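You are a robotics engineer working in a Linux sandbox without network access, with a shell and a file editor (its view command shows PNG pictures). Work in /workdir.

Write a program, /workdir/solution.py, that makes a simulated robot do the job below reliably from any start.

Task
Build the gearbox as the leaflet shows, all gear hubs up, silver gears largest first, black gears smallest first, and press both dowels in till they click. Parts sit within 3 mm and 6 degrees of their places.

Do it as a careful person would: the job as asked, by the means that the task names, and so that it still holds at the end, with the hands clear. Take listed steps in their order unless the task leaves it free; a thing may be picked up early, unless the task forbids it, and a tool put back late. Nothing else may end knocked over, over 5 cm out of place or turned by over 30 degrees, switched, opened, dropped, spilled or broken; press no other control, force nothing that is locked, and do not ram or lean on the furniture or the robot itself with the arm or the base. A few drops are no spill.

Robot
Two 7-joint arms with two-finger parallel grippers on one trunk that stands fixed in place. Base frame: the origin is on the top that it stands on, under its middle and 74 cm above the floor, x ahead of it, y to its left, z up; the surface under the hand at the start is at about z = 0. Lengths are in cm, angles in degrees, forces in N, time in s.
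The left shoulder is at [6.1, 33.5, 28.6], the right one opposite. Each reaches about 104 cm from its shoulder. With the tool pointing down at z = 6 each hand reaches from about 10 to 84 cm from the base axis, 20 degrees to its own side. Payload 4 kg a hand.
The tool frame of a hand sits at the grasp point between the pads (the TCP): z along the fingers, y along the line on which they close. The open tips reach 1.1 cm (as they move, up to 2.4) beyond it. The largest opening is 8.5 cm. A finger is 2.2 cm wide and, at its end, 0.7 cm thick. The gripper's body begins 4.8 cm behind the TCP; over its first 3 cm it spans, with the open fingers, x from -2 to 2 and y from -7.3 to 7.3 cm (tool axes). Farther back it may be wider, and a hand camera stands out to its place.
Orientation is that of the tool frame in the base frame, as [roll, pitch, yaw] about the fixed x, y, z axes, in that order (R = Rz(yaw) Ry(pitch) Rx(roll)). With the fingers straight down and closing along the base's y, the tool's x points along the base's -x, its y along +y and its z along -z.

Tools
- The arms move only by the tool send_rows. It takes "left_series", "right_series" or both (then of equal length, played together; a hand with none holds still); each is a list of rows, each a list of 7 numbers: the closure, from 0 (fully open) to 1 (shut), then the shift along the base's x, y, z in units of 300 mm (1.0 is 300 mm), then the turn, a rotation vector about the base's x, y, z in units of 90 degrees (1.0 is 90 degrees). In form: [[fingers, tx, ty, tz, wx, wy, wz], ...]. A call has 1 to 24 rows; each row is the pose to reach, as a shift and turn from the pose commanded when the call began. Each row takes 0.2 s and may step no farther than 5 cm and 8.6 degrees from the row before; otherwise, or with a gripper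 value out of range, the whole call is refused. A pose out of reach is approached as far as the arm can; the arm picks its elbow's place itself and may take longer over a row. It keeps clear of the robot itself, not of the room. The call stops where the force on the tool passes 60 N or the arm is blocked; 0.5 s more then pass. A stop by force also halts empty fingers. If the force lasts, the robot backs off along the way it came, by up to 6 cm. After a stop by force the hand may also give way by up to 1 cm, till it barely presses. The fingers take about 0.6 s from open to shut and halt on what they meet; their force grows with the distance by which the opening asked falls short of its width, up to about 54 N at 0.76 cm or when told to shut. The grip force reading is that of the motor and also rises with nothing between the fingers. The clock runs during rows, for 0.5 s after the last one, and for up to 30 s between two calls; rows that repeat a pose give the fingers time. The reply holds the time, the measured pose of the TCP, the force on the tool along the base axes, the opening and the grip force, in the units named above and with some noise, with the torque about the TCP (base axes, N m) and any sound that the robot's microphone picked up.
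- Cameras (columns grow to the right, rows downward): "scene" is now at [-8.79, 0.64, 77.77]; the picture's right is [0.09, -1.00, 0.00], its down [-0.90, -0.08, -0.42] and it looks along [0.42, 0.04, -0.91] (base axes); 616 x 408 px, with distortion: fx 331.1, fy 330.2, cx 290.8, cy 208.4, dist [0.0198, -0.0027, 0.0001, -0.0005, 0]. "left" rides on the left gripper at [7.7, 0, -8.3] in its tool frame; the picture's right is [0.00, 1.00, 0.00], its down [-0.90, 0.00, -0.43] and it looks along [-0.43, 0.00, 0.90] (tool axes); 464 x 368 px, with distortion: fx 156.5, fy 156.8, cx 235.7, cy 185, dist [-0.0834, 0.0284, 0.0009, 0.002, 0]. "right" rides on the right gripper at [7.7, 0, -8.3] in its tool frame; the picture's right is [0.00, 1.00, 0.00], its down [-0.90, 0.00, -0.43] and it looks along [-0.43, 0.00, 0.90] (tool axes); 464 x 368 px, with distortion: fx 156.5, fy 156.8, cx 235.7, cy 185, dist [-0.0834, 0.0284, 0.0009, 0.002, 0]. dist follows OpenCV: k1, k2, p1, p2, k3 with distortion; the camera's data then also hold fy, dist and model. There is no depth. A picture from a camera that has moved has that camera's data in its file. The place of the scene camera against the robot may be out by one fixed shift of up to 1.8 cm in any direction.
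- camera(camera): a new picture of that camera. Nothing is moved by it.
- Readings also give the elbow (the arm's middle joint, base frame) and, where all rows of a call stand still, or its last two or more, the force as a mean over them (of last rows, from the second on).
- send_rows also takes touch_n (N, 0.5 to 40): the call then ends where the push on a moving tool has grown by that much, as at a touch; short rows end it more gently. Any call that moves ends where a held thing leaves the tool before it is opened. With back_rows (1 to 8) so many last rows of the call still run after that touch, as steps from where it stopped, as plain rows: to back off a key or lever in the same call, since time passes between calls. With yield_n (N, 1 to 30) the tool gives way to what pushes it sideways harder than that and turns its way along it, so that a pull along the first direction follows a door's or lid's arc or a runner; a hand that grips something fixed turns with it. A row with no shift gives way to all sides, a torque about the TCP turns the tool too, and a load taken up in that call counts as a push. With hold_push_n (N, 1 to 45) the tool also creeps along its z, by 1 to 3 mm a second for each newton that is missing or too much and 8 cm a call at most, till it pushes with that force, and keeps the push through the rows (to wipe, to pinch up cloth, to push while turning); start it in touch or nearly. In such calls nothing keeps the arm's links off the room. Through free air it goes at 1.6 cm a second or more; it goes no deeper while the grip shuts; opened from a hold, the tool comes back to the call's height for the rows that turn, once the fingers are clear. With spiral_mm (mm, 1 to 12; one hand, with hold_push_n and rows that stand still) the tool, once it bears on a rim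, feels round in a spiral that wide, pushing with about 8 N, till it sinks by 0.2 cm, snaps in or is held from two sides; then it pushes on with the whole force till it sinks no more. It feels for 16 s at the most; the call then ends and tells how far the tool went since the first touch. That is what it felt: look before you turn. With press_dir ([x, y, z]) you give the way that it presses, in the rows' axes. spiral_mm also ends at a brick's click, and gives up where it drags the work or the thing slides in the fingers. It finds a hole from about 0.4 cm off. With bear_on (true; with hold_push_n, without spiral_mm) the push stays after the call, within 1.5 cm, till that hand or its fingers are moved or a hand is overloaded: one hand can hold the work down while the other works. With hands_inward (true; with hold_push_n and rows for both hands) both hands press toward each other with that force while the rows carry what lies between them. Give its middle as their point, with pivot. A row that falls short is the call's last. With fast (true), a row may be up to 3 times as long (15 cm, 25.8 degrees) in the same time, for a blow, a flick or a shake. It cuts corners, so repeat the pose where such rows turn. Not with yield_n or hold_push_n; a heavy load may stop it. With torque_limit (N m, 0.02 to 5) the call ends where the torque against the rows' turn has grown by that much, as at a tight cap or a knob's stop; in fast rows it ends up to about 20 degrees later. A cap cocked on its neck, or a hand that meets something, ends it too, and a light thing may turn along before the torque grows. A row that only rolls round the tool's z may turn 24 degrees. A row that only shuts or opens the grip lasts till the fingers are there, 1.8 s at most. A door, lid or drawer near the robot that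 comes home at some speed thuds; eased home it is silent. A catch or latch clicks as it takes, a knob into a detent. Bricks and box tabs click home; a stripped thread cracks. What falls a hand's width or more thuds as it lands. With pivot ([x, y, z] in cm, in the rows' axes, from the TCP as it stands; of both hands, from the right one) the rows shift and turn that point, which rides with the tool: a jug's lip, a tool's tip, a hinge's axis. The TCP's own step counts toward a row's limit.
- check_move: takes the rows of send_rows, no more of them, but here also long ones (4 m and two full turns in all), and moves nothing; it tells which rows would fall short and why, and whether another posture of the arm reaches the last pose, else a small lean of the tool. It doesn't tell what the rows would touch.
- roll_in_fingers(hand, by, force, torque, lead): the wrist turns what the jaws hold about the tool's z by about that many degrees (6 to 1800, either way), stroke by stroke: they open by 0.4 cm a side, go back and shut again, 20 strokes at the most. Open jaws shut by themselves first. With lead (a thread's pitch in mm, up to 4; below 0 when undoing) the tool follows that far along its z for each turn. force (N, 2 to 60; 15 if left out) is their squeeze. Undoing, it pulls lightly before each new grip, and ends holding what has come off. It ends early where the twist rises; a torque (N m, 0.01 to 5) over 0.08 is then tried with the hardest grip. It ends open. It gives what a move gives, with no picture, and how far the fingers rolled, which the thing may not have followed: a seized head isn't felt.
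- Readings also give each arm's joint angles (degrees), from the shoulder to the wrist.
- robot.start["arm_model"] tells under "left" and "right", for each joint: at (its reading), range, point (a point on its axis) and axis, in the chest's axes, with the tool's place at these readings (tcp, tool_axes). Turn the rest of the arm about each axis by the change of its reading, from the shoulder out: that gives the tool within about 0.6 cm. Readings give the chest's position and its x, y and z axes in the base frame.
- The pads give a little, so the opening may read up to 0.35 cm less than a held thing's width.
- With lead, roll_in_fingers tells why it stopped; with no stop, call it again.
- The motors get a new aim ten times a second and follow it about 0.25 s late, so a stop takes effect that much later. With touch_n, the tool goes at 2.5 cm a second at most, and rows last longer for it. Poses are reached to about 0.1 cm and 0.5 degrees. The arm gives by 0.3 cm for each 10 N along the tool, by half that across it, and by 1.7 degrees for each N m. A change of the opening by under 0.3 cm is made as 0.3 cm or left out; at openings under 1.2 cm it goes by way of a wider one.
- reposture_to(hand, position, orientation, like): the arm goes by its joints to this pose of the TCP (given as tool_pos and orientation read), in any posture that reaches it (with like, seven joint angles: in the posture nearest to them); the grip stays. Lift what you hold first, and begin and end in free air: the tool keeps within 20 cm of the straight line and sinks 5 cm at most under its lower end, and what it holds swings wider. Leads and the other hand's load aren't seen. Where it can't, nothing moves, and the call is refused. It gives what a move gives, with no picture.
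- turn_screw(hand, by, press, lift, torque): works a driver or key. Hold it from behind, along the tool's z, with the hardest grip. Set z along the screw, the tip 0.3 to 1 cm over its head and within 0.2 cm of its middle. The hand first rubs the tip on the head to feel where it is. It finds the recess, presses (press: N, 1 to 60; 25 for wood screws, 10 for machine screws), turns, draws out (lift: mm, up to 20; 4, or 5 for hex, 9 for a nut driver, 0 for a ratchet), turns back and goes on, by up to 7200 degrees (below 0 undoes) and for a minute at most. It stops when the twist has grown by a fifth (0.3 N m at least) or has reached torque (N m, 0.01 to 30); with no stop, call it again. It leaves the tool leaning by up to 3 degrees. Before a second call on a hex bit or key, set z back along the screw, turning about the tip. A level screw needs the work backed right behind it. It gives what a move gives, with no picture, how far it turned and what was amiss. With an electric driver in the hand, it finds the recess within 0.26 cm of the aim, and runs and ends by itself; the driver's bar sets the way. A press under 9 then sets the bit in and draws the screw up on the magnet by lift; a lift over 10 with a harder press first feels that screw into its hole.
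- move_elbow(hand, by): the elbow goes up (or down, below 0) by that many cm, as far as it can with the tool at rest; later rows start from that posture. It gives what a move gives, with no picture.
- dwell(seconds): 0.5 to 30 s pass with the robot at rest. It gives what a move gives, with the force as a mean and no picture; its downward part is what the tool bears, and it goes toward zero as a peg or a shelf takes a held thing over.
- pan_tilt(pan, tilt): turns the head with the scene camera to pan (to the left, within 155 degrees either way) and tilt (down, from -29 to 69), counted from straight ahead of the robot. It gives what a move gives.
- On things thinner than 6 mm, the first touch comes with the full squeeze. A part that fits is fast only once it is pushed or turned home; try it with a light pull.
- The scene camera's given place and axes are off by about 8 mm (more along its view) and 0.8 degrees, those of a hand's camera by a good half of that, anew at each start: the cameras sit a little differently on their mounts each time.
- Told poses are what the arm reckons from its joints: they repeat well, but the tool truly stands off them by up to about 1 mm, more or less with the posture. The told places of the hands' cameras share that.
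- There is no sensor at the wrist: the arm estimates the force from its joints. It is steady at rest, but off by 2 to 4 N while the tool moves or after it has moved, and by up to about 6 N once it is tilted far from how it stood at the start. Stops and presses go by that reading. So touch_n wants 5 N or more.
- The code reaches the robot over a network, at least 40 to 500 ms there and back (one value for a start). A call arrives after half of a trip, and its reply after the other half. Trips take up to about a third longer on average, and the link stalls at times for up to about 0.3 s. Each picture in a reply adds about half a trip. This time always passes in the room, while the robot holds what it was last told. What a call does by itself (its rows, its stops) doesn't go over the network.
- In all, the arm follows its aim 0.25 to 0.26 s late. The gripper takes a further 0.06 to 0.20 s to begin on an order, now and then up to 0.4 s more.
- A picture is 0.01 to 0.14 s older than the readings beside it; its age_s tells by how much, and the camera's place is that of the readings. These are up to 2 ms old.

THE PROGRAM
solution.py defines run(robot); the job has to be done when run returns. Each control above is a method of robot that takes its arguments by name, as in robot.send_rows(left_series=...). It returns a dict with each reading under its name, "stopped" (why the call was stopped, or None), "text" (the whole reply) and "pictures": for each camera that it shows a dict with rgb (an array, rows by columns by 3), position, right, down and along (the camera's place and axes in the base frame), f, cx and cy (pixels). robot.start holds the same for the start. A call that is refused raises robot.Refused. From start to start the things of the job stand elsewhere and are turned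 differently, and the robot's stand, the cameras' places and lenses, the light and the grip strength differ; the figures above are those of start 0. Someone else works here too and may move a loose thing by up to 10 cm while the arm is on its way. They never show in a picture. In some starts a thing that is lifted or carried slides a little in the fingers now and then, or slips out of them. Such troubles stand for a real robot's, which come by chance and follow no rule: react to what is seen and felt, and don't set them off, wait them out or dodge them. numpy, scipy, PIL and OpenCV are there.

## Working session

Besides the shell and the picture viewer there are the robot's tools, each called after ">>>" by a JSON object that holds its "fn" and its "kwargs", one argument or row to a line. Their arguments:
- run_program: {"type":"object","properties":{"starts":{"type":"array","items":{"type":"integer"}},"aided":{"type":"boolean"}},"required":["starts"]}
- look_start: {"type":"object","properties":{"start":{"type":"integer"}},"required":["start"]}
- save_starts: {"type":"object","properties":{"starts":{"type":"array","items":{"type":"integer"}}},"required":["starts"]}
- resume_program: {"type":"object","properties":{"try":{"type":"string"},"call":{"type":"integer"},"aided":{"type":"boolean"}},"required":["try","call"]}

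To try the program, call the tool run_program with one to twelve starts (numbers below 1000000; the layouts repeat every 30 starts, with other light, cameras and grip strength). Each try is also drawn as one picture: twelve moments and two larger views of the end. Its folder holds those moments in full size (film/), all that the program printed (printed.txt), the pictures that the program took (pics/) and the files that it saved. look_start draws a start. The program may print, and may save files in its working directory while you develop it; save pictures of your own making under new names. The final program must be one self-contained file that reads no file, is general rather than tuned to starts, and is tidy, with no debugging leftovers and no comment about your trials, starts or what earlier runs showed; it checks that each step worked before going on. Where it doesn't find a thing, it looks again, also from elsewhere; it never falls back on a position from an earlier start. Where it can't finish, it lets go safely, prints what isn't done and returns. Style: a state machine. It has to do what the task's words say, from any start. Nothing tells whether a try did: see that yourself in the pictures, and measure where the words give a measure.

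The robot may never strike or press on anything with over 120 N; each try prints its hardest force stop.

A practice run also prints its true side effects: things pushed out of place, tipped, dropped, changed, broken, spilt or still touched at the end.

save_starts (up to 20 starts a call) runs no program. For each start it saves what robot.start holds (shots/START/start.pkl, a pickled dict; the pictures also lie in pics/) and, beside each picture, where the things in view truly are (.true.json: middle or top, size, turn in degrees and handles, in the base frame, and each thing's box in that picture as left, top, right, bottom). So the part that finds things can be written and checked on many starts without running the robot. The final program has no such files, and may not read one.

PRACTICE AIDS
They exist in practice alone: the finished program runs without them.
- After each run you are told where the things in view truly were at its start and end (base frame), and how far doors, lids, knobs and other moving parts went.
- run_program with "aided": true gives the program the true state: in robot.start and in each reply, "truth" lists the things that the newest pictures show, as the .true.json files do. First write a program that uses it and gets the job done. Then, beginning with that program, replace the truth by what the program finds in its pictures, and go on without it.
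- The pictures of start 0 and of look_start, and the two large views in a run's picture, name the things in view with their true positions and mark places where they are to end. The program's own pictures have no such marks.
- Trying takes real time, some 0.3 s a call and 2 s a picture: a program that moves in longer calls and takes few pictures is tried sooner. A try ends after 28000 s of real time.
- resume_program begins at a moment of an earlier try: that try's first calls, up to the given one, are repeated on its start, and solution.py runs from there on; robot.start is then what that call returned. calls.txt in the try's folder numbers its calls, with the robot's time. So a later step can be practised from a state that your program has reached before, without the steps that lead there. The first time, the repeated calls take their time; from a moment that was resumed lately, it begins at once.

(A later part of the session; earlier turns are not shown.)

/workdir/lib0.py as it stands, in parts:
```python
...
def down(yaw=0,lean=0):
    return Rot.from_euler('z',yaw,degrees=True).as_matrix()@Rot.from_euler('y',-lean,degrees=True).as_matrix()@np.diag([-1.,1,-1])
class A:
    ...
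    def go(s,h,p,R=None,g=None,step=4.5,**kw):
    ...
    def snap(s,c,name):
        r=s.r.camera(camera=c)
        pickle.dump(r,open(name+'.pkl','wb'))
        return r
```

>>> {"fn": "run_program", "kwargs": {
  "starts": [0],
  "aided": true
}}

```text
start 0: the program ran to its end; ended at 22 s after 27 calls; force stops 0; side effects: none; picture: runs/004_start0/film.png
truly, at the start (base frame, cm): black mainshaft middle [39.5, -19.3, 6.7], turned -108.0 degrees; silver layshaft middle [37.9, -24.0, 6.0], turned -108.0 degrees; short kick spindle middle [26.5, -29.1, 3.8], turned 76.0 degrees; largest silver gear middle [32.8, 23.9, 0.8], turned 77.0 degrees; large silver gear middle [45.9, 39.0, 0.8], turned 89.0 degrees; medium silver gear middle [28.7, 32.0, 0.8], turned 136.0 degrees; small silver gear middle [42.2, 47.6, 0.8], turned 39.0 degrees; small black gear middle [18.0, 4.7, 0.8], turned -166.0 degrees; medium black gear middle [7.5, 15.9, 0.8], turned 87.0 degrees; large black gear middle [28.6, 44.3, 0.8], turned 79.0 degrees; kick pinion middle [14.5, -35.1, 0.8], turned -96.0 degrees; kick ratchet middle [51.8, -39.9, 0.5], turned -113.0 degrees; sealed bearing middle [22.3, -1.9, 0.5], turned -7.0 degrees; sealed bearing middle [42.7, 2.6, 0.5], turned -165.0 degrees; hollow dowel middle [23.5, -12.8, 0.6], turned 56.0 degrees; hollow dowel middle [48.4, -25.2, 0.6], turned 124.0 degrees
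truly, at the end (base frame, cm): black mainshaft middle [39.5, -19.3, 6.7], turned -108.0 degrees; silver layshaft middle [37.9, -24.0, 6.0], turned -108.0 degrees; short kick spindle middle [26.5, -29.1, 3.8], turned 76.0 degrees; largest silver gear middle [32.8, 23.9, 0.8], turned 77.0 degrees; large silver gear middle [45.9, 39.0, 0.8], turned 89.0 degrees; medium silver gear middle [28.7, 32.0, 0.8], turned 136.0 degrees; small silver gear middle [42.2, 47.6, 0.8], turned 39.0 degrees; small black gear middle [18.0, 4.7, 0.8], turned -166.0 degrees; medium black gear middle [7.5, 15.9, 0.8], turned 87.0 degrees; large black gear middle [28.6, 44.3, 0.8], turned 79.0 degrees; kick pinion middle [14.5, -35.1, 0.8], turned -96.0 degrees; kick ratchet middle [51.8, -39.9, 0.5], turned -113.0 degrees; sealed bearing middle [22.3, -1.9, 0.5], turned -7.0 degrees; sealed bearing middle [42.7, 2.6, 0.5], turned -165.0 degrees; hollow dowel middle [23.5, -12.8, 0.6], turned 56.0 degrees; hollow dowel middle [48.4, -25.2, 0.6], turned 124.0 degrees
 179.9]
left_ft_force: [0.1, -0.2, -0.1]
left_moment: [-0.01, -0.01, -0.01]
left_finger_gap: 8.53
left_grasp_force: 0.1
left_joint angles: [14.6, 31.6, 56.1, 81.0, -26.1, 81.0, -138.4]
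left_elbow: [27.91, 28.09, 64.2]
right_tool_pos: [41.96, 2.03, 29.93]
right_orientation: [-179.9, 29.9, -180.0]
right_ft_force: [-0.5, -1.3, -0.9]
right_moment: [0.26, 0.01, 0.15]
right_finger_gap: 8.53
right_grasp_force: 0.1
right_joint angles: [62.0, 16.1, 3.3, 96.8, 30.3, 54.9, 105.9]
right_elbow: [12.01, -22.9, 69.0]
right joints allow a turn about the tool's z of: [340.0, -70.0]
chest position: [-0.02, 0.01, 28.59]
chest axes: [[1.0, 0.0, 0.0], [0.0, 1.0, 0.0], [0.0, 0.0, 1.0]]
head pan, tilt: [5.0, 65.2]
dict_keys(['stopped', 'text', 'time', 'left_tool_pos', 'left_orientation', 'left_ft_force', 'left_moment', 'left_finger_gap', 'left_grasp_force', 'left_joint angles', 'left_elbow', 'right_tool_pos', 'right_orientation', 'right_ft_force', 'right_moment', 'right_finger_gap', 'right_grasp_force', 'right_joint angles', 'right_elbow', "right joints allow a turn about the tool's z of", 'chest position', 'chest axes', 'head pan, tilt', 'truth', 'pictures'])
taken
dict_keys(['stopped', 'text', 'taken', 'truth', 'pictures'])
go right [50. -6. 28.] -> [49.98, -5.95, 28.08] [179.7, 40.0, 179.8] None [1.4, -0.9, -0.8] 8.53 [] 2.8
go right [50.  2. 28.] -> [50.05, 2.02, 27.9] [-179.6, 40.0, -179.8] None [0.8, -0.4, -0.3] 8.53 [] 3.9
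go right [50. 10. 28.] -> [49.98, 9.99, 28.04] [-179.8, 40.0, -179.7] None [0.1, -1.8, -0.7] 8.53 [] 5.0
go right [47.9 -6.  22. ] -> [47.96, -6.04, 22.06] [179.6, 40.0, 179.9] None [0.4, -1.2, -3.1] 8.53 [] 7.3
go right [47.9  2.  22. ] -> [47.87, 1.87, 22.08] [-180.0, 40.1, 179.7] None [1.2, -0.9, -1.8] 8.53 [] 9.1
go right [47.9 10.  22. ] -> [47.93, 10.05, 21.91] [-179.8, 39.9, -179.8] None [-0.1, -2.8, -2.3] 8.53 [] 10.2
go right [46.15 -6.   17.  ] -> [46.16, -5.92, 16.95] [180.0, 40.0, -179.8] None [0.0, -1.4, -0.9] 8.53 [] 12.5
go right [46.15  2.   17.  ] -> [46.09, 1.97, 17.1] [179.8, 40.1, 179.6] None [-0.3, -1.6, -0.3] 8.53 [] 14.4
go right [46.15 10.   17.  ] -> [46.19, 9.94, 16.98] [-179.9, 40.0, -179.9] None [-0.9, -2.5, -1.2] 8.53 [] 15.6
go right [36  1 16] -> [35.97, 1.08, 16.05] [179.9, 0.3, -179.7] None [-1.3, -0.3, -0.6] 8.53 [] 17.5
go right [36 -5  8] -> [36.04, -4.94, 7.93] [-179.9, -0.1, 179.8] None [0.6, -1.4, -0.2] 8.53 [] 19.6
go right [36  5  8] -> [36.01, 4.87, 8.08] [-179.9, -0.1, 179.8] None [0.2, -1.6, 0.3] 8.53 [] 21.6
```

```bash
cd /workdir; ls runs/004_start0 runs/004_start0/*/; cat runs/004_start0/calls.txt | head; head -30 runs/004_start0/printed.txt;  python3 -c "
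import cv2,numpy as np,pickle
def L(n,c='right'):
    r=pickle.load(open('runs/004_start0/'+n+'.pkl','rb')); return r['pictures'][c]['rgb'][::-1,::-1,::-1]
ims=[L('l%d'%i) for i in range(1,10)]
cv2.imwrite('v/b.png',np.vstack([np.hstack(ims[i*3:i*3+3]) for i in range(3)]))
cv2.imwrite('v/a.png',cv2.resize(np.vstack([np.hstack([L('c0'),L('c1')]),np.hstack([L('c2'),L('l0')])]),None,fx=2,fy=2,interpolation=cv2.INTER_CUBIC))
"
```

```text
runs/004_start0:
c0.pkl
c1.pkl
c2.pkl
calls.txt
film
film.png
l0.pkl
l1.pkl
l2.pkl
l3.pkl
l4.pkl
l5.pkl
l6.pkl
l7.pkl
l8.pkl
l9.pkl
pics
printed.txt
s0.pkl
solution.py

runs/004_start0/film/:
00_0s.png
01_5s.png
02_5s.png
03_10s.png
04_10s.png
05_16s.png
06_16s.png
07_22s.png
08_22s.png
09_22s.png
10_22s.png
11_22s.png

runs/004_start0/pics/:
000_left.json
000_left.png
000_right.json
000_right.png
000_scene.json
000_scene.png
002_right.json
002_right.png
004_right.json
004_right.png
006_right.json
006_right.png
009_right.json
009_right.png
011_right.json
011_right.png
013_right.json
013_right.png
016_right.json
016_right.png
018_right.json
018_right.png
020_right.json
020_right.png
023_right.json
023_right.png
025_right.json
025_right.png
027_right.json
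027_right.png
030_right.json
030_right.png
031_scene.json
031_scene.png
1 1.5 s send_rows
2 1.6 s camera
3 2.8 s send_rows
4 2.9 s camera
5 3.9 s send_rows
6 4.0 s camera
7 5.0 s send_rows
8 5.1 s camera
9 7.3 s send_rows
10 7.3 s camera
go right [42  2 30] -> [41.96, 2.03, 29.93] [-179.9, 29.9, -180.0] None [-0.5, -1.3, -0.9] 8.53 [] 1.5
time: 1.5
left_tool_pos: [51.63, 48.26, 28.06]
left_orientation: [180.0, 0.1, 179.9]
left_ft_force: [0.1, -0.2, -0.1]
left_moment: [-0.01, -0.01, -0.01]
left_finger_gap: 8.53
left_grasp_force: 0.1
left_joint angles: [14.6, 31.6, 56.1, 81.0, -26.1, 81.0, -138.4]
left_elbow: [27.91, 28.09, 64.2]
right_tool_pos: [41.96, 2.03, 29.93]
right_orientation: [-179.9, 29.9, -180.0]
right_ft_force: [-0.5, -1.3, -0.9]
right_moment: [0.26, 0.01, 0.15]
right_finger_gap: 8.53
right_grasp_force: 0.1
right_joint angles: [62.0, 16.1, 3.3, 96.8, 30.3, 54.9, 105.9]
right_elbow: [12.01, -22.9, 69.0]
right joints allow a turn about the tool's z of: [340.0, -70.0]
chest position: [-0.02, 0.01, 28.59]
chest axes: [[1.0, 0.0, 0.0], [0.0, 1.0, 0.0], [0.0, 0.0, 1.0]]
head pan, tilt: [5.0, 65.2]
dict_keys(['stopped', 'text', 'time', 'left_tool_pos', 'left_orientation', 'left_ft_force', 'left_moment', 'left_finger_gap', 'left_grasp_force', 'left_joint angles', 'left_elbow', 'right_tool_pos', 'right_orientation', 'right_ft_force', 'right_moment', 'right_finger_gap', 'right_grasp_force', 'right_joint angles', 'right_elbow', "right joints allow a turn about the tool's z of", 'chest position', 'chest axes', 'head pan, tilt', 'truth', 'pictures'])
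taken
dict_keys(['stopped', 'text', 'taken', 'truth', 'pictures'])
go right [50. -6. 28.] -> [49.98, -5.95, 28.08] [179.7, 40.0, 179.8] None [1.4, -0.9, -0.8] 8.53 [] 2.8
go right [50.  2. 28.] -> [50.05, 2.02, 27.9] [-179.6, 40.0, -179.8] None [0.8, -0.4, -0.3] 8.53 [] 3.9
go right [50. 10. 28.] -> [49.98, 9.99, 28.04] [-179.8, 40.0, -179.7] None [0.1, -1.8, -0.7] 8.53 [] 5.0
go right [47.9 -6.  22. ] -> [47.96, -6.04, 22.06] [179.6, 40.0, 179.9] None [0.4, -1.2, -3.1] 8.53 [] 7.3
go right [47.9  2.  22. ] -> [47.87, 1.87, 22.08] [-180.0, 40.1, 179.7] None [1.2, -0.9, -1.8] 8.53 [] 9.1
```

View /workdir/v/b.png

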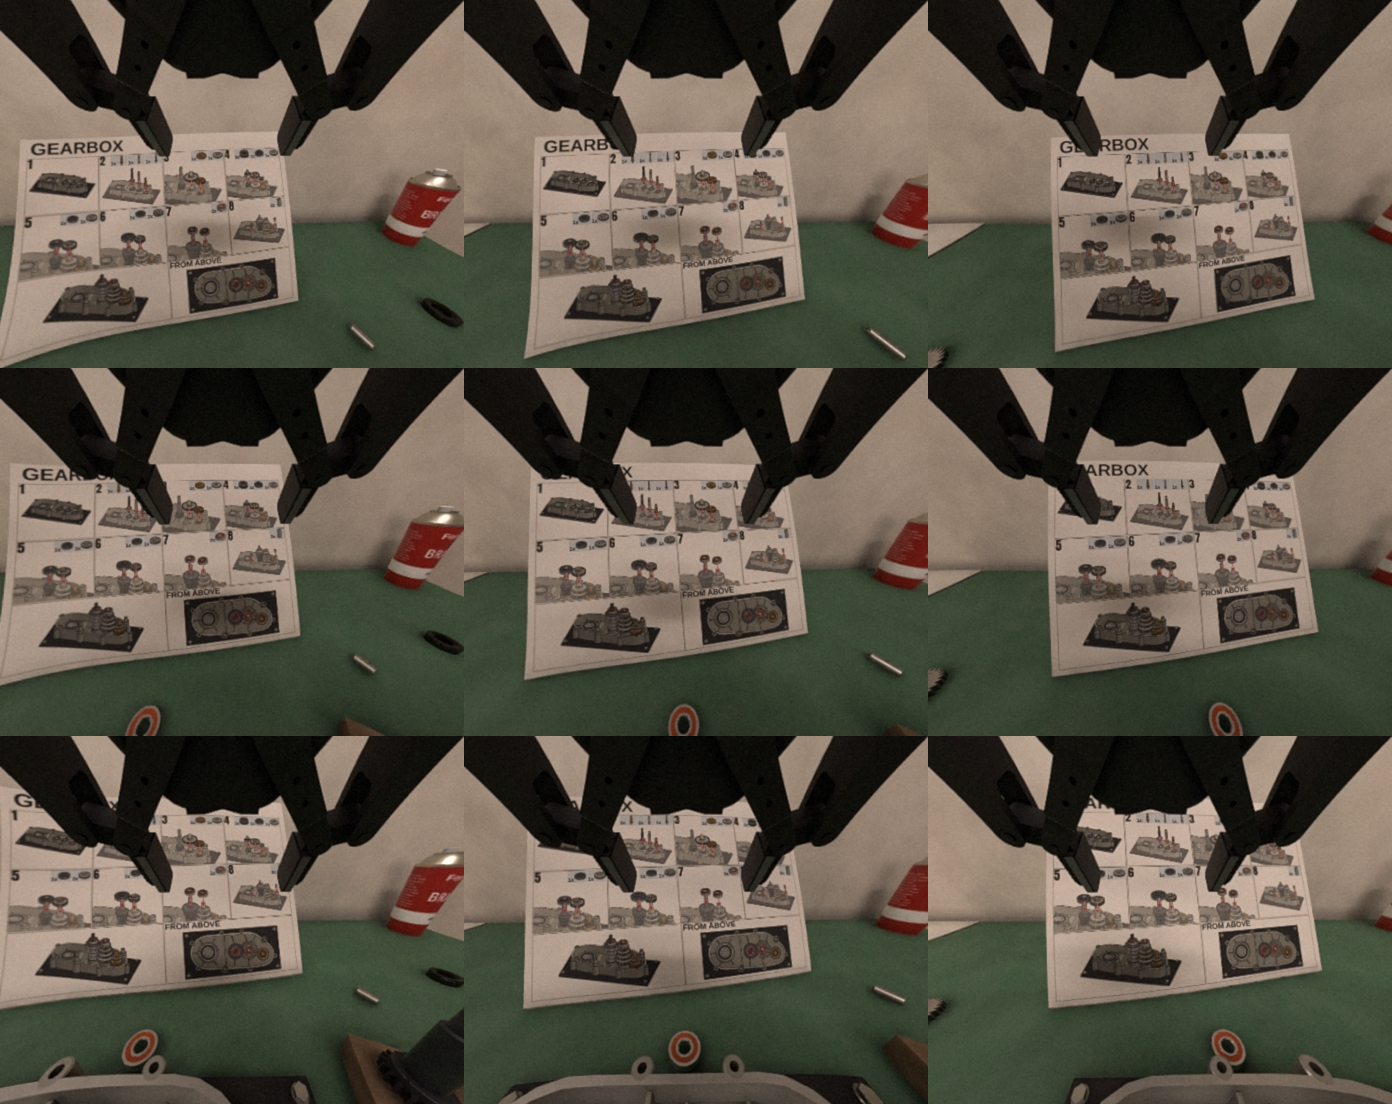

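View /workdir/runs/004_start0/film.png

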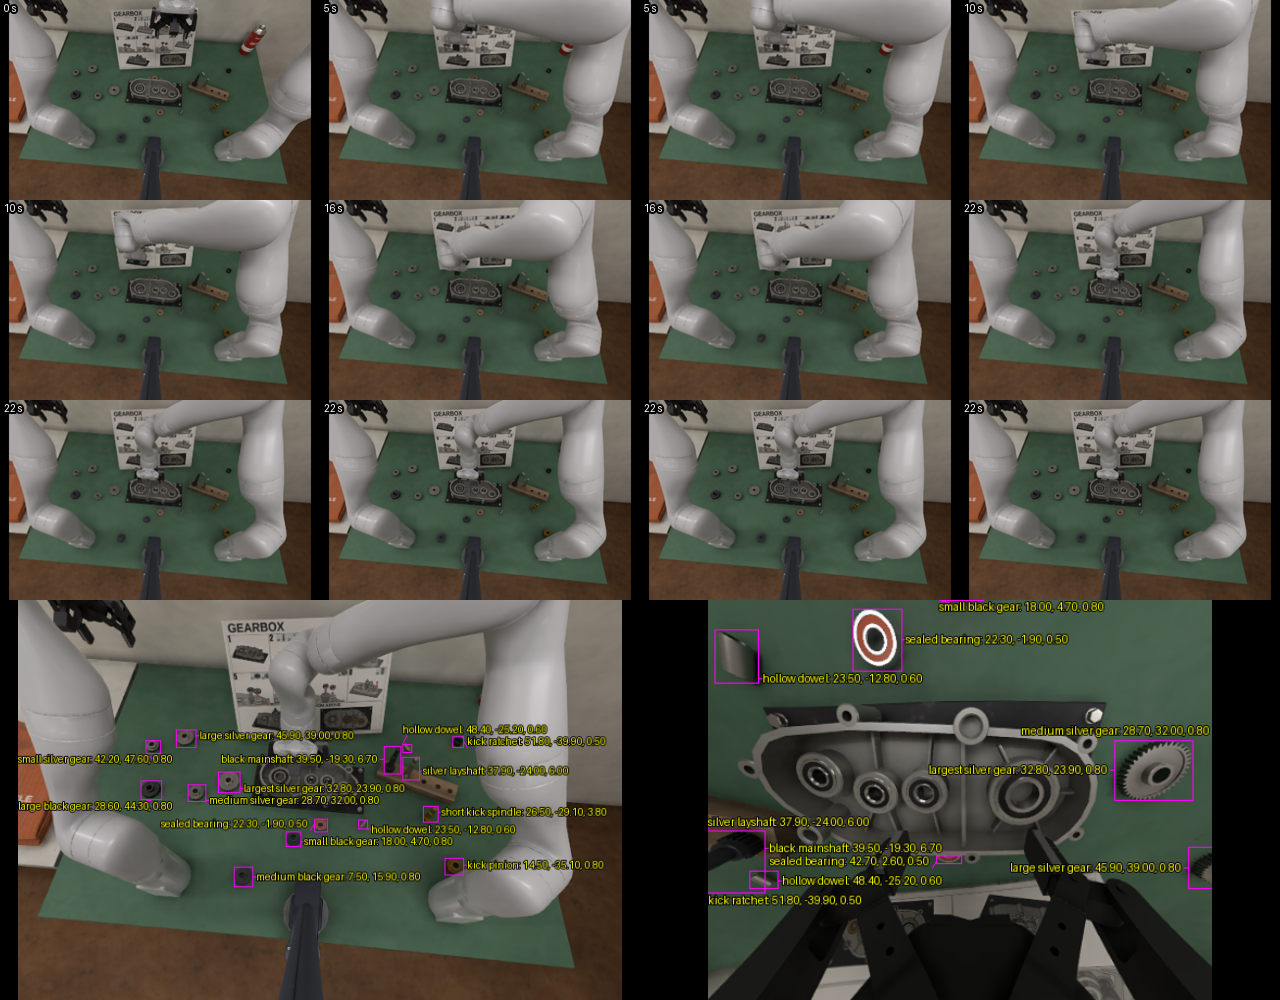

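View /workdir/v/a.png

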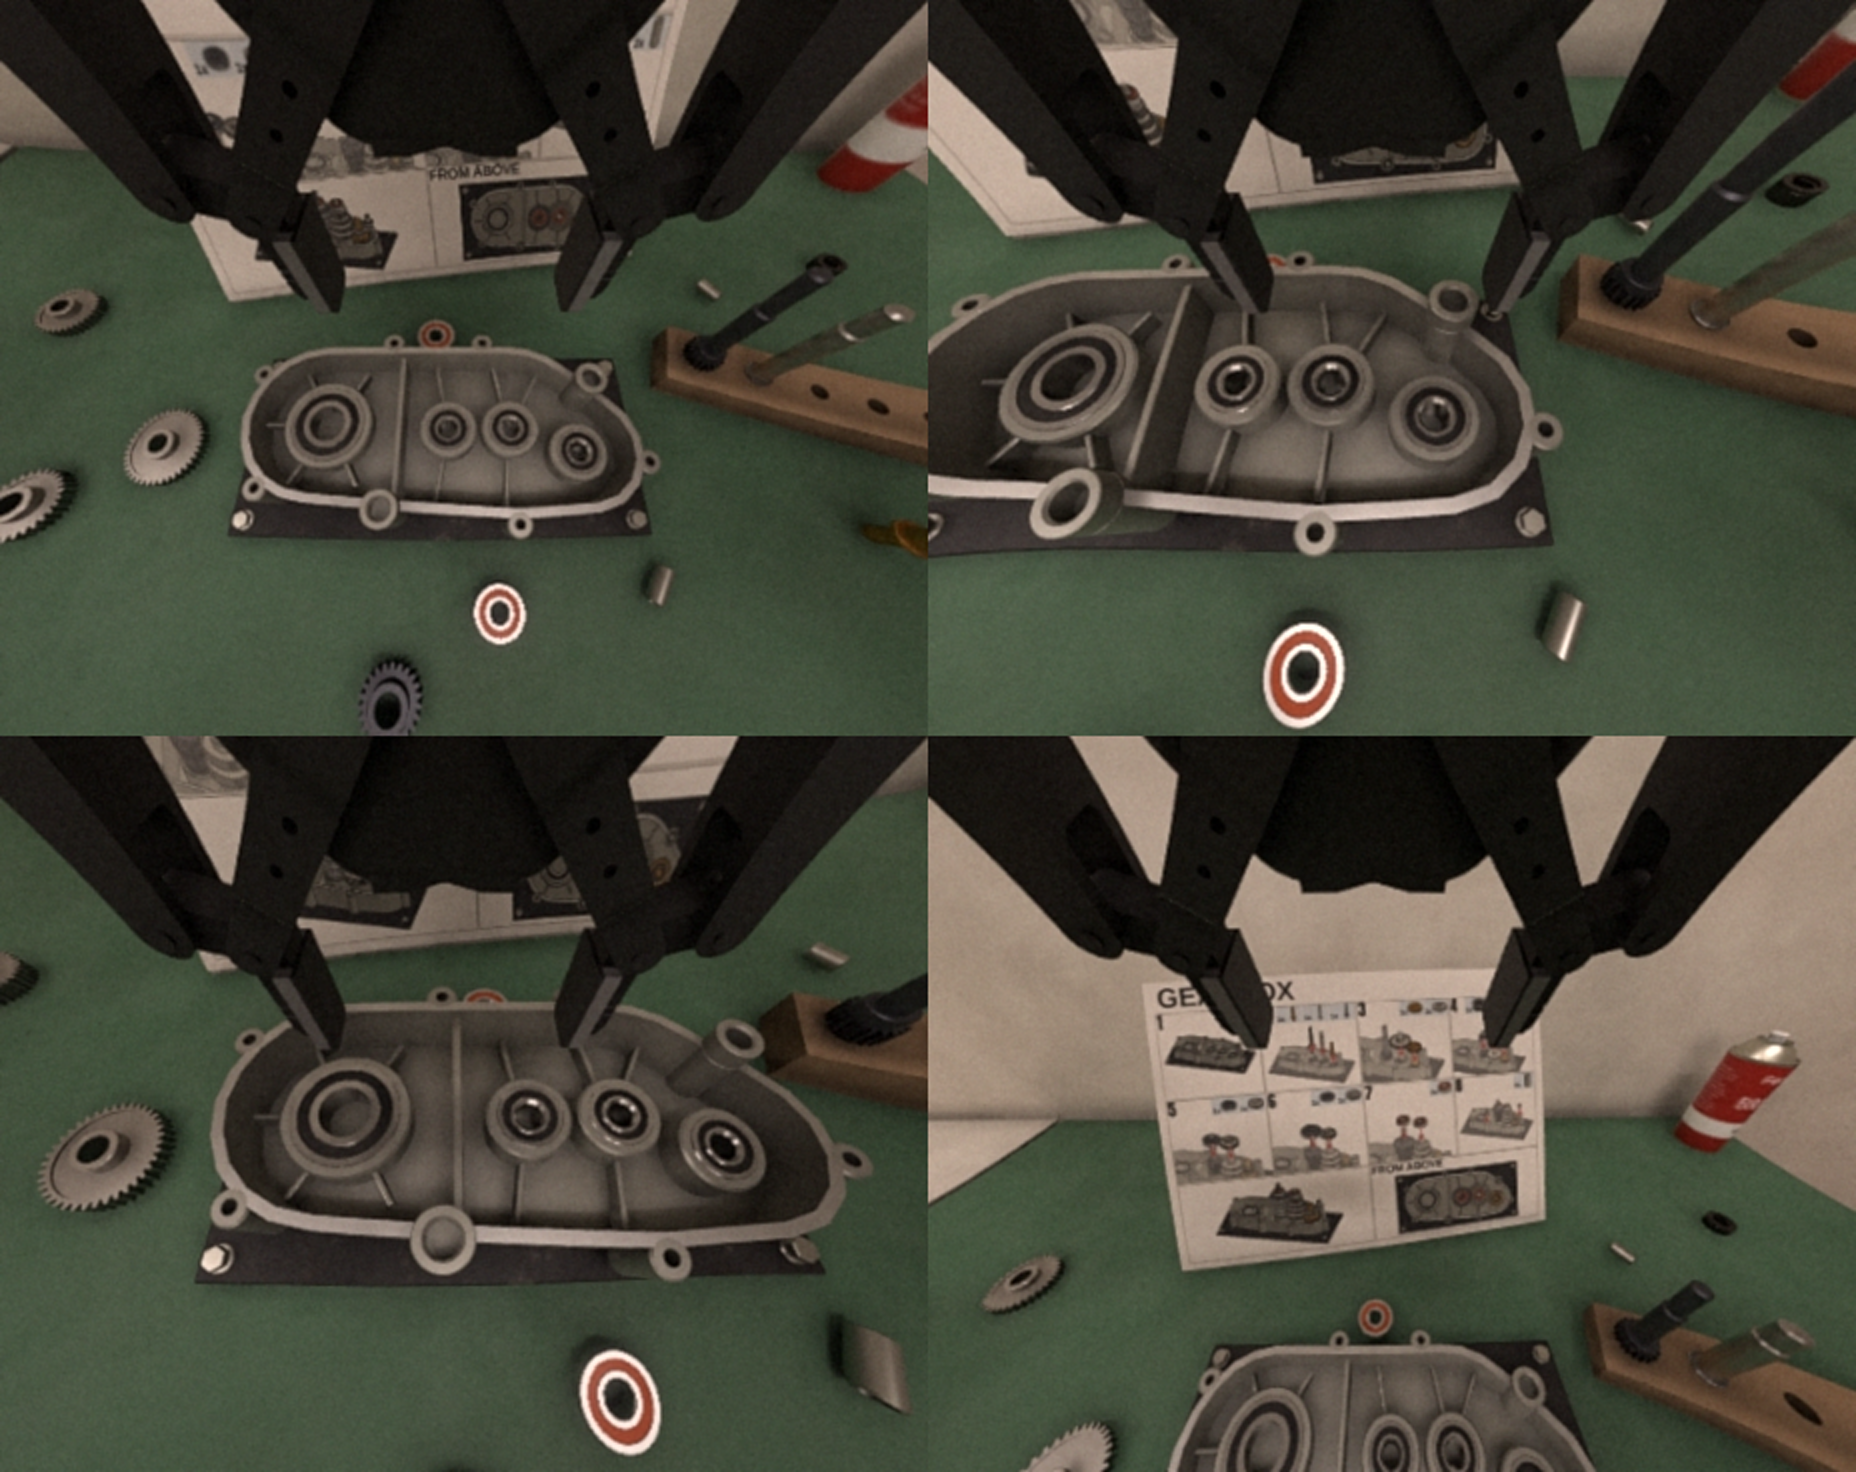

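```bash
cd /workdir; cat > cam0.py <<'E'
import numpy as np, cv2, pickle
class Cam:
    def __init__(s,p):
        s.rgb=p.get('rgb'); s.p=np.array(p['position'],float)
        M=np.array([p['right'],p['down'],p['along']],float).T
        u,_,vt=np.linalg.svd(M); s.R=u@vt
        s.K=np.array([[p['f'],0,p['cx']],[0,p['fy'],p['cy']],[0,0,1.]]); s.d=np.array(p['dist'],float)
    def proj(s,X):
        X=np.asarray(X,float); c=(X-s.p)@s.R
        x=c[...,0]/c[...,2]; y=c[...,1]/c[...,2]; r2=x*x+y*y
        k1,k2,p1,p2,k3=s.d; f=1+k1*r2+k2*r2*r2+k3*r2**3
        xd=x*f+2*p1*x*y+p2*(r2+2*x*x); yd=y*f+p1*(r2+2*y*y)+2*p2*x*y
        return np.stack([s.K[0,0]*xd+s.K[0,2],s.K[1,1]*yd+s.K[1,2]],-1)
    def ray(s,uv):
        uv=np.asarray(uv,float).reshape(-1,1,2)
        n=cv2.undistortPointsIter(uv,s.K,s.d,None,None,(cv2.TERM_CRITERIA_COUNT,40,0)).reshape(-1,2)
        v=np.c_[n,np.ones(len(n))]@s.R.T
        return v/np.linalg.norm(v,axis=1,keepdims=True)
    def onz(s,uv,z):
        v=s.ray(uv); return s.p+v*((z-s.p[2])/v[:,2])[:,None]
def tri(cs,uvs):
    A=np.zeros((3,3));b=np.zeros(3)
    for c,uv in zip(cs,uvs):
        v=c.ray(uv)[0]; M=np.eye(3)-np.outer(v,v); A+=M; b+=M@c.p
    return np.linalg.solve(A,b)
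def load(f,c=None):
    r=pickle.load(open(f,'rb')); P=r['pictures']; return Cam(P[c or list(P)[0]])
E
python3 -c "
from cam0 import *
l0=load('runs/004_start0/l0.pkl'); s=load('shots/0/start.pkl','scene')
f=lambda x,y:(463-(x-928)/2,367-(y-736)/2)
g=lambda x,y:(x/3.5+100,y/3.5)
for a,b in [((1141,983),(377,73)),((1183,1271),(440,497)),((1545,1218),(950,474))]:
    print(tri([l0,s],[f(*a),g(*b)]))
"
```

```text
[61.79094083 26.07789791 25.7609446 ]
[48.05214958 24.87063094 -2.42969689]
[ 52.51633767 -17.39848901   0.50236631]
```

```bash
cd /workdir; python3 -c "
from cam0 import *
l0=load('runs/004_start0/l0.pkl'); l2=load('runs/004_start0/l2.pkl'); l8=load('runs/004_start0/l8.pkl');l1=load('runs/004_start0/l1.pkl');l9=load('runs/004_start0/l9.pkl')
f=lambda x,y:(463-(x-928)/2,367-(y-736)/2)
g=lambda x,y:(463-x%464,367-y%368)
print(l0.onz([f(1183,1271),f(1545,1218)],0.3), l8.onz([g(524,1007),g(810,971)],0.3))
print(tri([l0,l2,l1],[f(1141,983),g(535,138),g(21,140)]))
print(tri([l2,l1,load('runs/004_start0/l3.pkl')],[g(786,132),g(280,133),g(1297,133)]))
"
```

```text
[[ 46.85009232  23.21425509   0.3       ]
 [ 53.35834959 -17.8843159    0.3       ]] [[ 47.36520425  23.52324695   0.3       ]
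 [ 53.40841107 -17.47682668   0.3       ]]
[62.71603937 26.5390215  25.75408582]
[ 66.03298742 -14.62917391  26.33203667]
```

```bash
cd /workdir; cat lib0.py > solution.py; cat >> solution.py <<'E'
def run(robot):
    a=A(robot)
    BL=np.array([47.3,23.5,0.3]);BR=np.array([53.4,-17.5,0.3]);U=np.array([14.0,2.1,25.8])
    n=np.cross(BR-BL,U); n/=np.linalg.norm(n)
    print(n)
    a.go('left',[35,50,30])
    k=0
    for v,lean in ((0.76,55),(0.48,55),(0.2,42)):
        for u in ((0.14,0.38,0.62,0.86) if v>0.3 else (0.28,0.72))[::(1 if v!=0.48 else -1)]:
            P=BL+(BR-BL)*u+U*v
            R=down(8.5,lean)
            look=R@np.array([-0.2,0,0.98])
            for d in np.arange(9,25,0.25):
                cam=P-look*d; tcp=cam-R@np.array([7.7,0,-8.3])
                if (tcp-BL)@n>3.6: break
            a.go('right',tcp,R); a.snap('right',f'l{k}'); k+=1
    a.go('right',[36,0,25],down(0,0))
E
```

```text
(no output)
```

>>> {"fn": "run_program", "kwargs": {
  "starts": [0],
  "aided": true
}}

```text
start 0: the program ran to its end; ended at 22 s after 22 calls; force stops 0; side effects: none; picture: runs/005_start0/film.png
truly, at the start (base frame, cm): black mainshaft middle [39.5, -19.3, 6.7], turned -108.0 degrees; silver layshaft middle [37.9, -24.0, 6.0], turned -108.0 degrees; short kick spindle middle [26.5, -29.1, 3.8], turned 76.0 degrees; largest silver gear middle [32.8, 23.9, 0.8], turned 77.0 degrees; large silver gear middle [45.9, 39.0, 0.8], turned 89.0 degrees; medium silver gear middle [28.7, 32.0, 0.8], turned 136.0 degrees; small silver gear middle [42.2, 47.6, 0.8], turned 39.0 degrees; small black gear middle [18.0, 4.7, 0.8], turned -166.0 degrees; medium black gear middle [7.5, 15.9, 0.8], turned 87.0 degrees; large black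 gear middle [28.6, 44.3, 0.8], turned 79.0 degrees; kick pinion middle [14.5, -35.1, 0.8], turned -96.0 degrees; kick ratchet middle [51.8, -39.9, 0.5], turned -113.0 degrees; sealed bearing middle [22.3, -1.9, 0.5], turned -7.0 degrees; sealed bearing middle [42.7, 2.6, 0.5], turned -165.0 degrees; hollow dowel middle [23.5, -12.8, 0.6], turned 56.0 degrees; hollow dowel middle [48.4, -25.2, 0.6], turned 124.0 degrees
truly, at the end (base frame, cm): black mainshaft middle [39.5, -19.3, 6.7], turned -108.0 degrees; silver layshaft middle [37.9, -24.0, 6.0], turned -108.0 degrees; short kick spindle middle [26.5, -29.1, 3.8], turned 76.0 degrees; largest silver gear middle [32.8, 23.9, 0.8], turned 77.0 degrees; large silver gear middle [45.9, 39.0, 0.8], turned 89.0 degrees; medium silver gear middle [28.7, 32.0, 0.8], turned 136.0 degrees; small silver gear middle [42.2, 47.6, 0.8], turned 39.0 degrees; small black gear middle [18.0, 4.7, 0.8], turned -166.0 degrees; medium black gear middle [7.5, 15.9, 0.8], turned 87.0 degrees; large black gear middle [28.6, 44.3, 0.8], turned 79.0 degrees; kick pinion middle [14.5, -35.1, 0.8], turned -96.0 degrees; kick ratchet middle [51.8, -39.9, 0.5], turned -113.0 degrees; sealed bearing middle [22.3, -1.9, 0.5], turned -7.0 degrees; sealed bearing middle [42.7, 2.6, 0.5], turned -165.0 degrees; hollow dowel middle [23.5, -12.8, 0.6], turned 56.0 degrees; hollow dowel middle [48.4, -25.2, 0.6], turned 124.0 degrees
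[-0.8671496  -0.12901494  0.48104751]
go left [35 50 30] -> [35.04, 49.99, 30.03] [180.0, 0.1, 179.9] None [0.1, 0.3, -0.9] 8.53 [] 2.1
go right [58.32 19.28 26.53] -> [58.44, 19.24, 26.53] [-179.7, 54.9, -171.1] None [0.4, -2.1, -0.3] 8.53 [] 5.1
go right [59.78  9.44 26.53] -> [59.73, 9.56, 26.5] [179.5, 55.0, -171.8] None [0.2, -1.6, -2.0] 8.53 [] 7.2
go right [61.24 -0.4  26.53] -> [61.13, -0.41, 26.53] [-179.6, 54.9, -171.3] None [0.5, -0.6, -1.7] 8.53 [] 8.5
go right [ 62.71 -10.24  26.53] -> [62.82, -10.25, 26.59] [179.6, 55.1, -172.0] None [-0.9, -2.7, 1.3] 8.53 [] 9.9
go right [ 58.79 -10.82  19.31] -> [58.79, -10.83, 19.26] [-179.3, 55.1, -170.6] None [0.0, -3.0, -1.2] 8.53 [] 11.1
go right [57.32 -0.98 19.31] -> [57.31, -1.07, 19.3] [179.9, 55.1, -171.8] None [0.8, -2.7, -0.9] 8.53 [] 13.2
go right [55.86  8.86 19.31] -> [55.82, 8.88, 19.34] [180.0, 55.1, -171.8] None [0.7, -1.2, -1.5] 8.53 [] 14.6
go right [54.4  18.7  19.31] -> [54.42, 18.58, 19.21] [179.9, 54.5, -171.6] None [0.1, 0.2, -1.4] 8.53 [] 15.9
go right [51.62 12.41 12.92] -> [51.6, 12.53, 13.01] [179.3, 42.5, -171.7] None [-1.1, -3.0, 0.1] 8.53 [] 17.2
go right [54.31 -5.63 12.92] -> [54.31, -5.52, 12.93] [180.0, 41.9, -171.4] None [0.2, -0.8, -1.6] 8.53 [] 19.7
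go right [36  0 25] -> [36.02, -0.02, 25.08] [-179.9, 0.2, -179.8] None [0.0, -1.0, -0.3] 8.53 [] 22.3
```

```bash
cd /workdir; python3 -c "
from cam0 import *
BL=np.array([47.3,23.5,0.3]);BR=np.array([53.4,-17.5,0.3]);U=np.array([14.0,2.1,25.8])
k=0;out=[]
for v in (0.76,0.48,0.2):
  for u in ((0.14,0.38,0.62,0.86) if v>0.3 else (0.28,0.72))[::(1 if v!=0.48 else -1)]:
    c=load(f'runs/005_start0/l{k}.pkl'); k+=1
    w=0.15 if v>.3 else .27
    uu,vv=np.meshgrid(np.linspace(u-w,u+w,800 if v>.3 else 1000),np.linspace(v+.19,v-.19,700 if v>.3 else 500))
    X=BL+uu[...,None]*(BR-BL)+vv[...,None]*U
    m=c.proj(X).astype(np.float32)
    im=cv2.remap(c.rgb[...,::-1],m[...,0],m[...,1],cv2.INTER_CUBIC)
    im=np.clip(255*(im/np.percentile(im.reshape(-1,3),95,axis=0))**0.8*0.95,0,255).astype(np.uint8)
    out.append(im)
cv2.imwrite('v/a.png',np.vstack([np.hstack(out[0:2]),np.hstack(out[2:4])]))
cv2.imwrite('v/b.png',np.vstack([np.hstack([out[7],out[6]]),np.hstack([out[5],out[4]])]))
cv2.imwrite('v/c.png',np.vstack(out[8:]))
"
```

```text
(no output)
```

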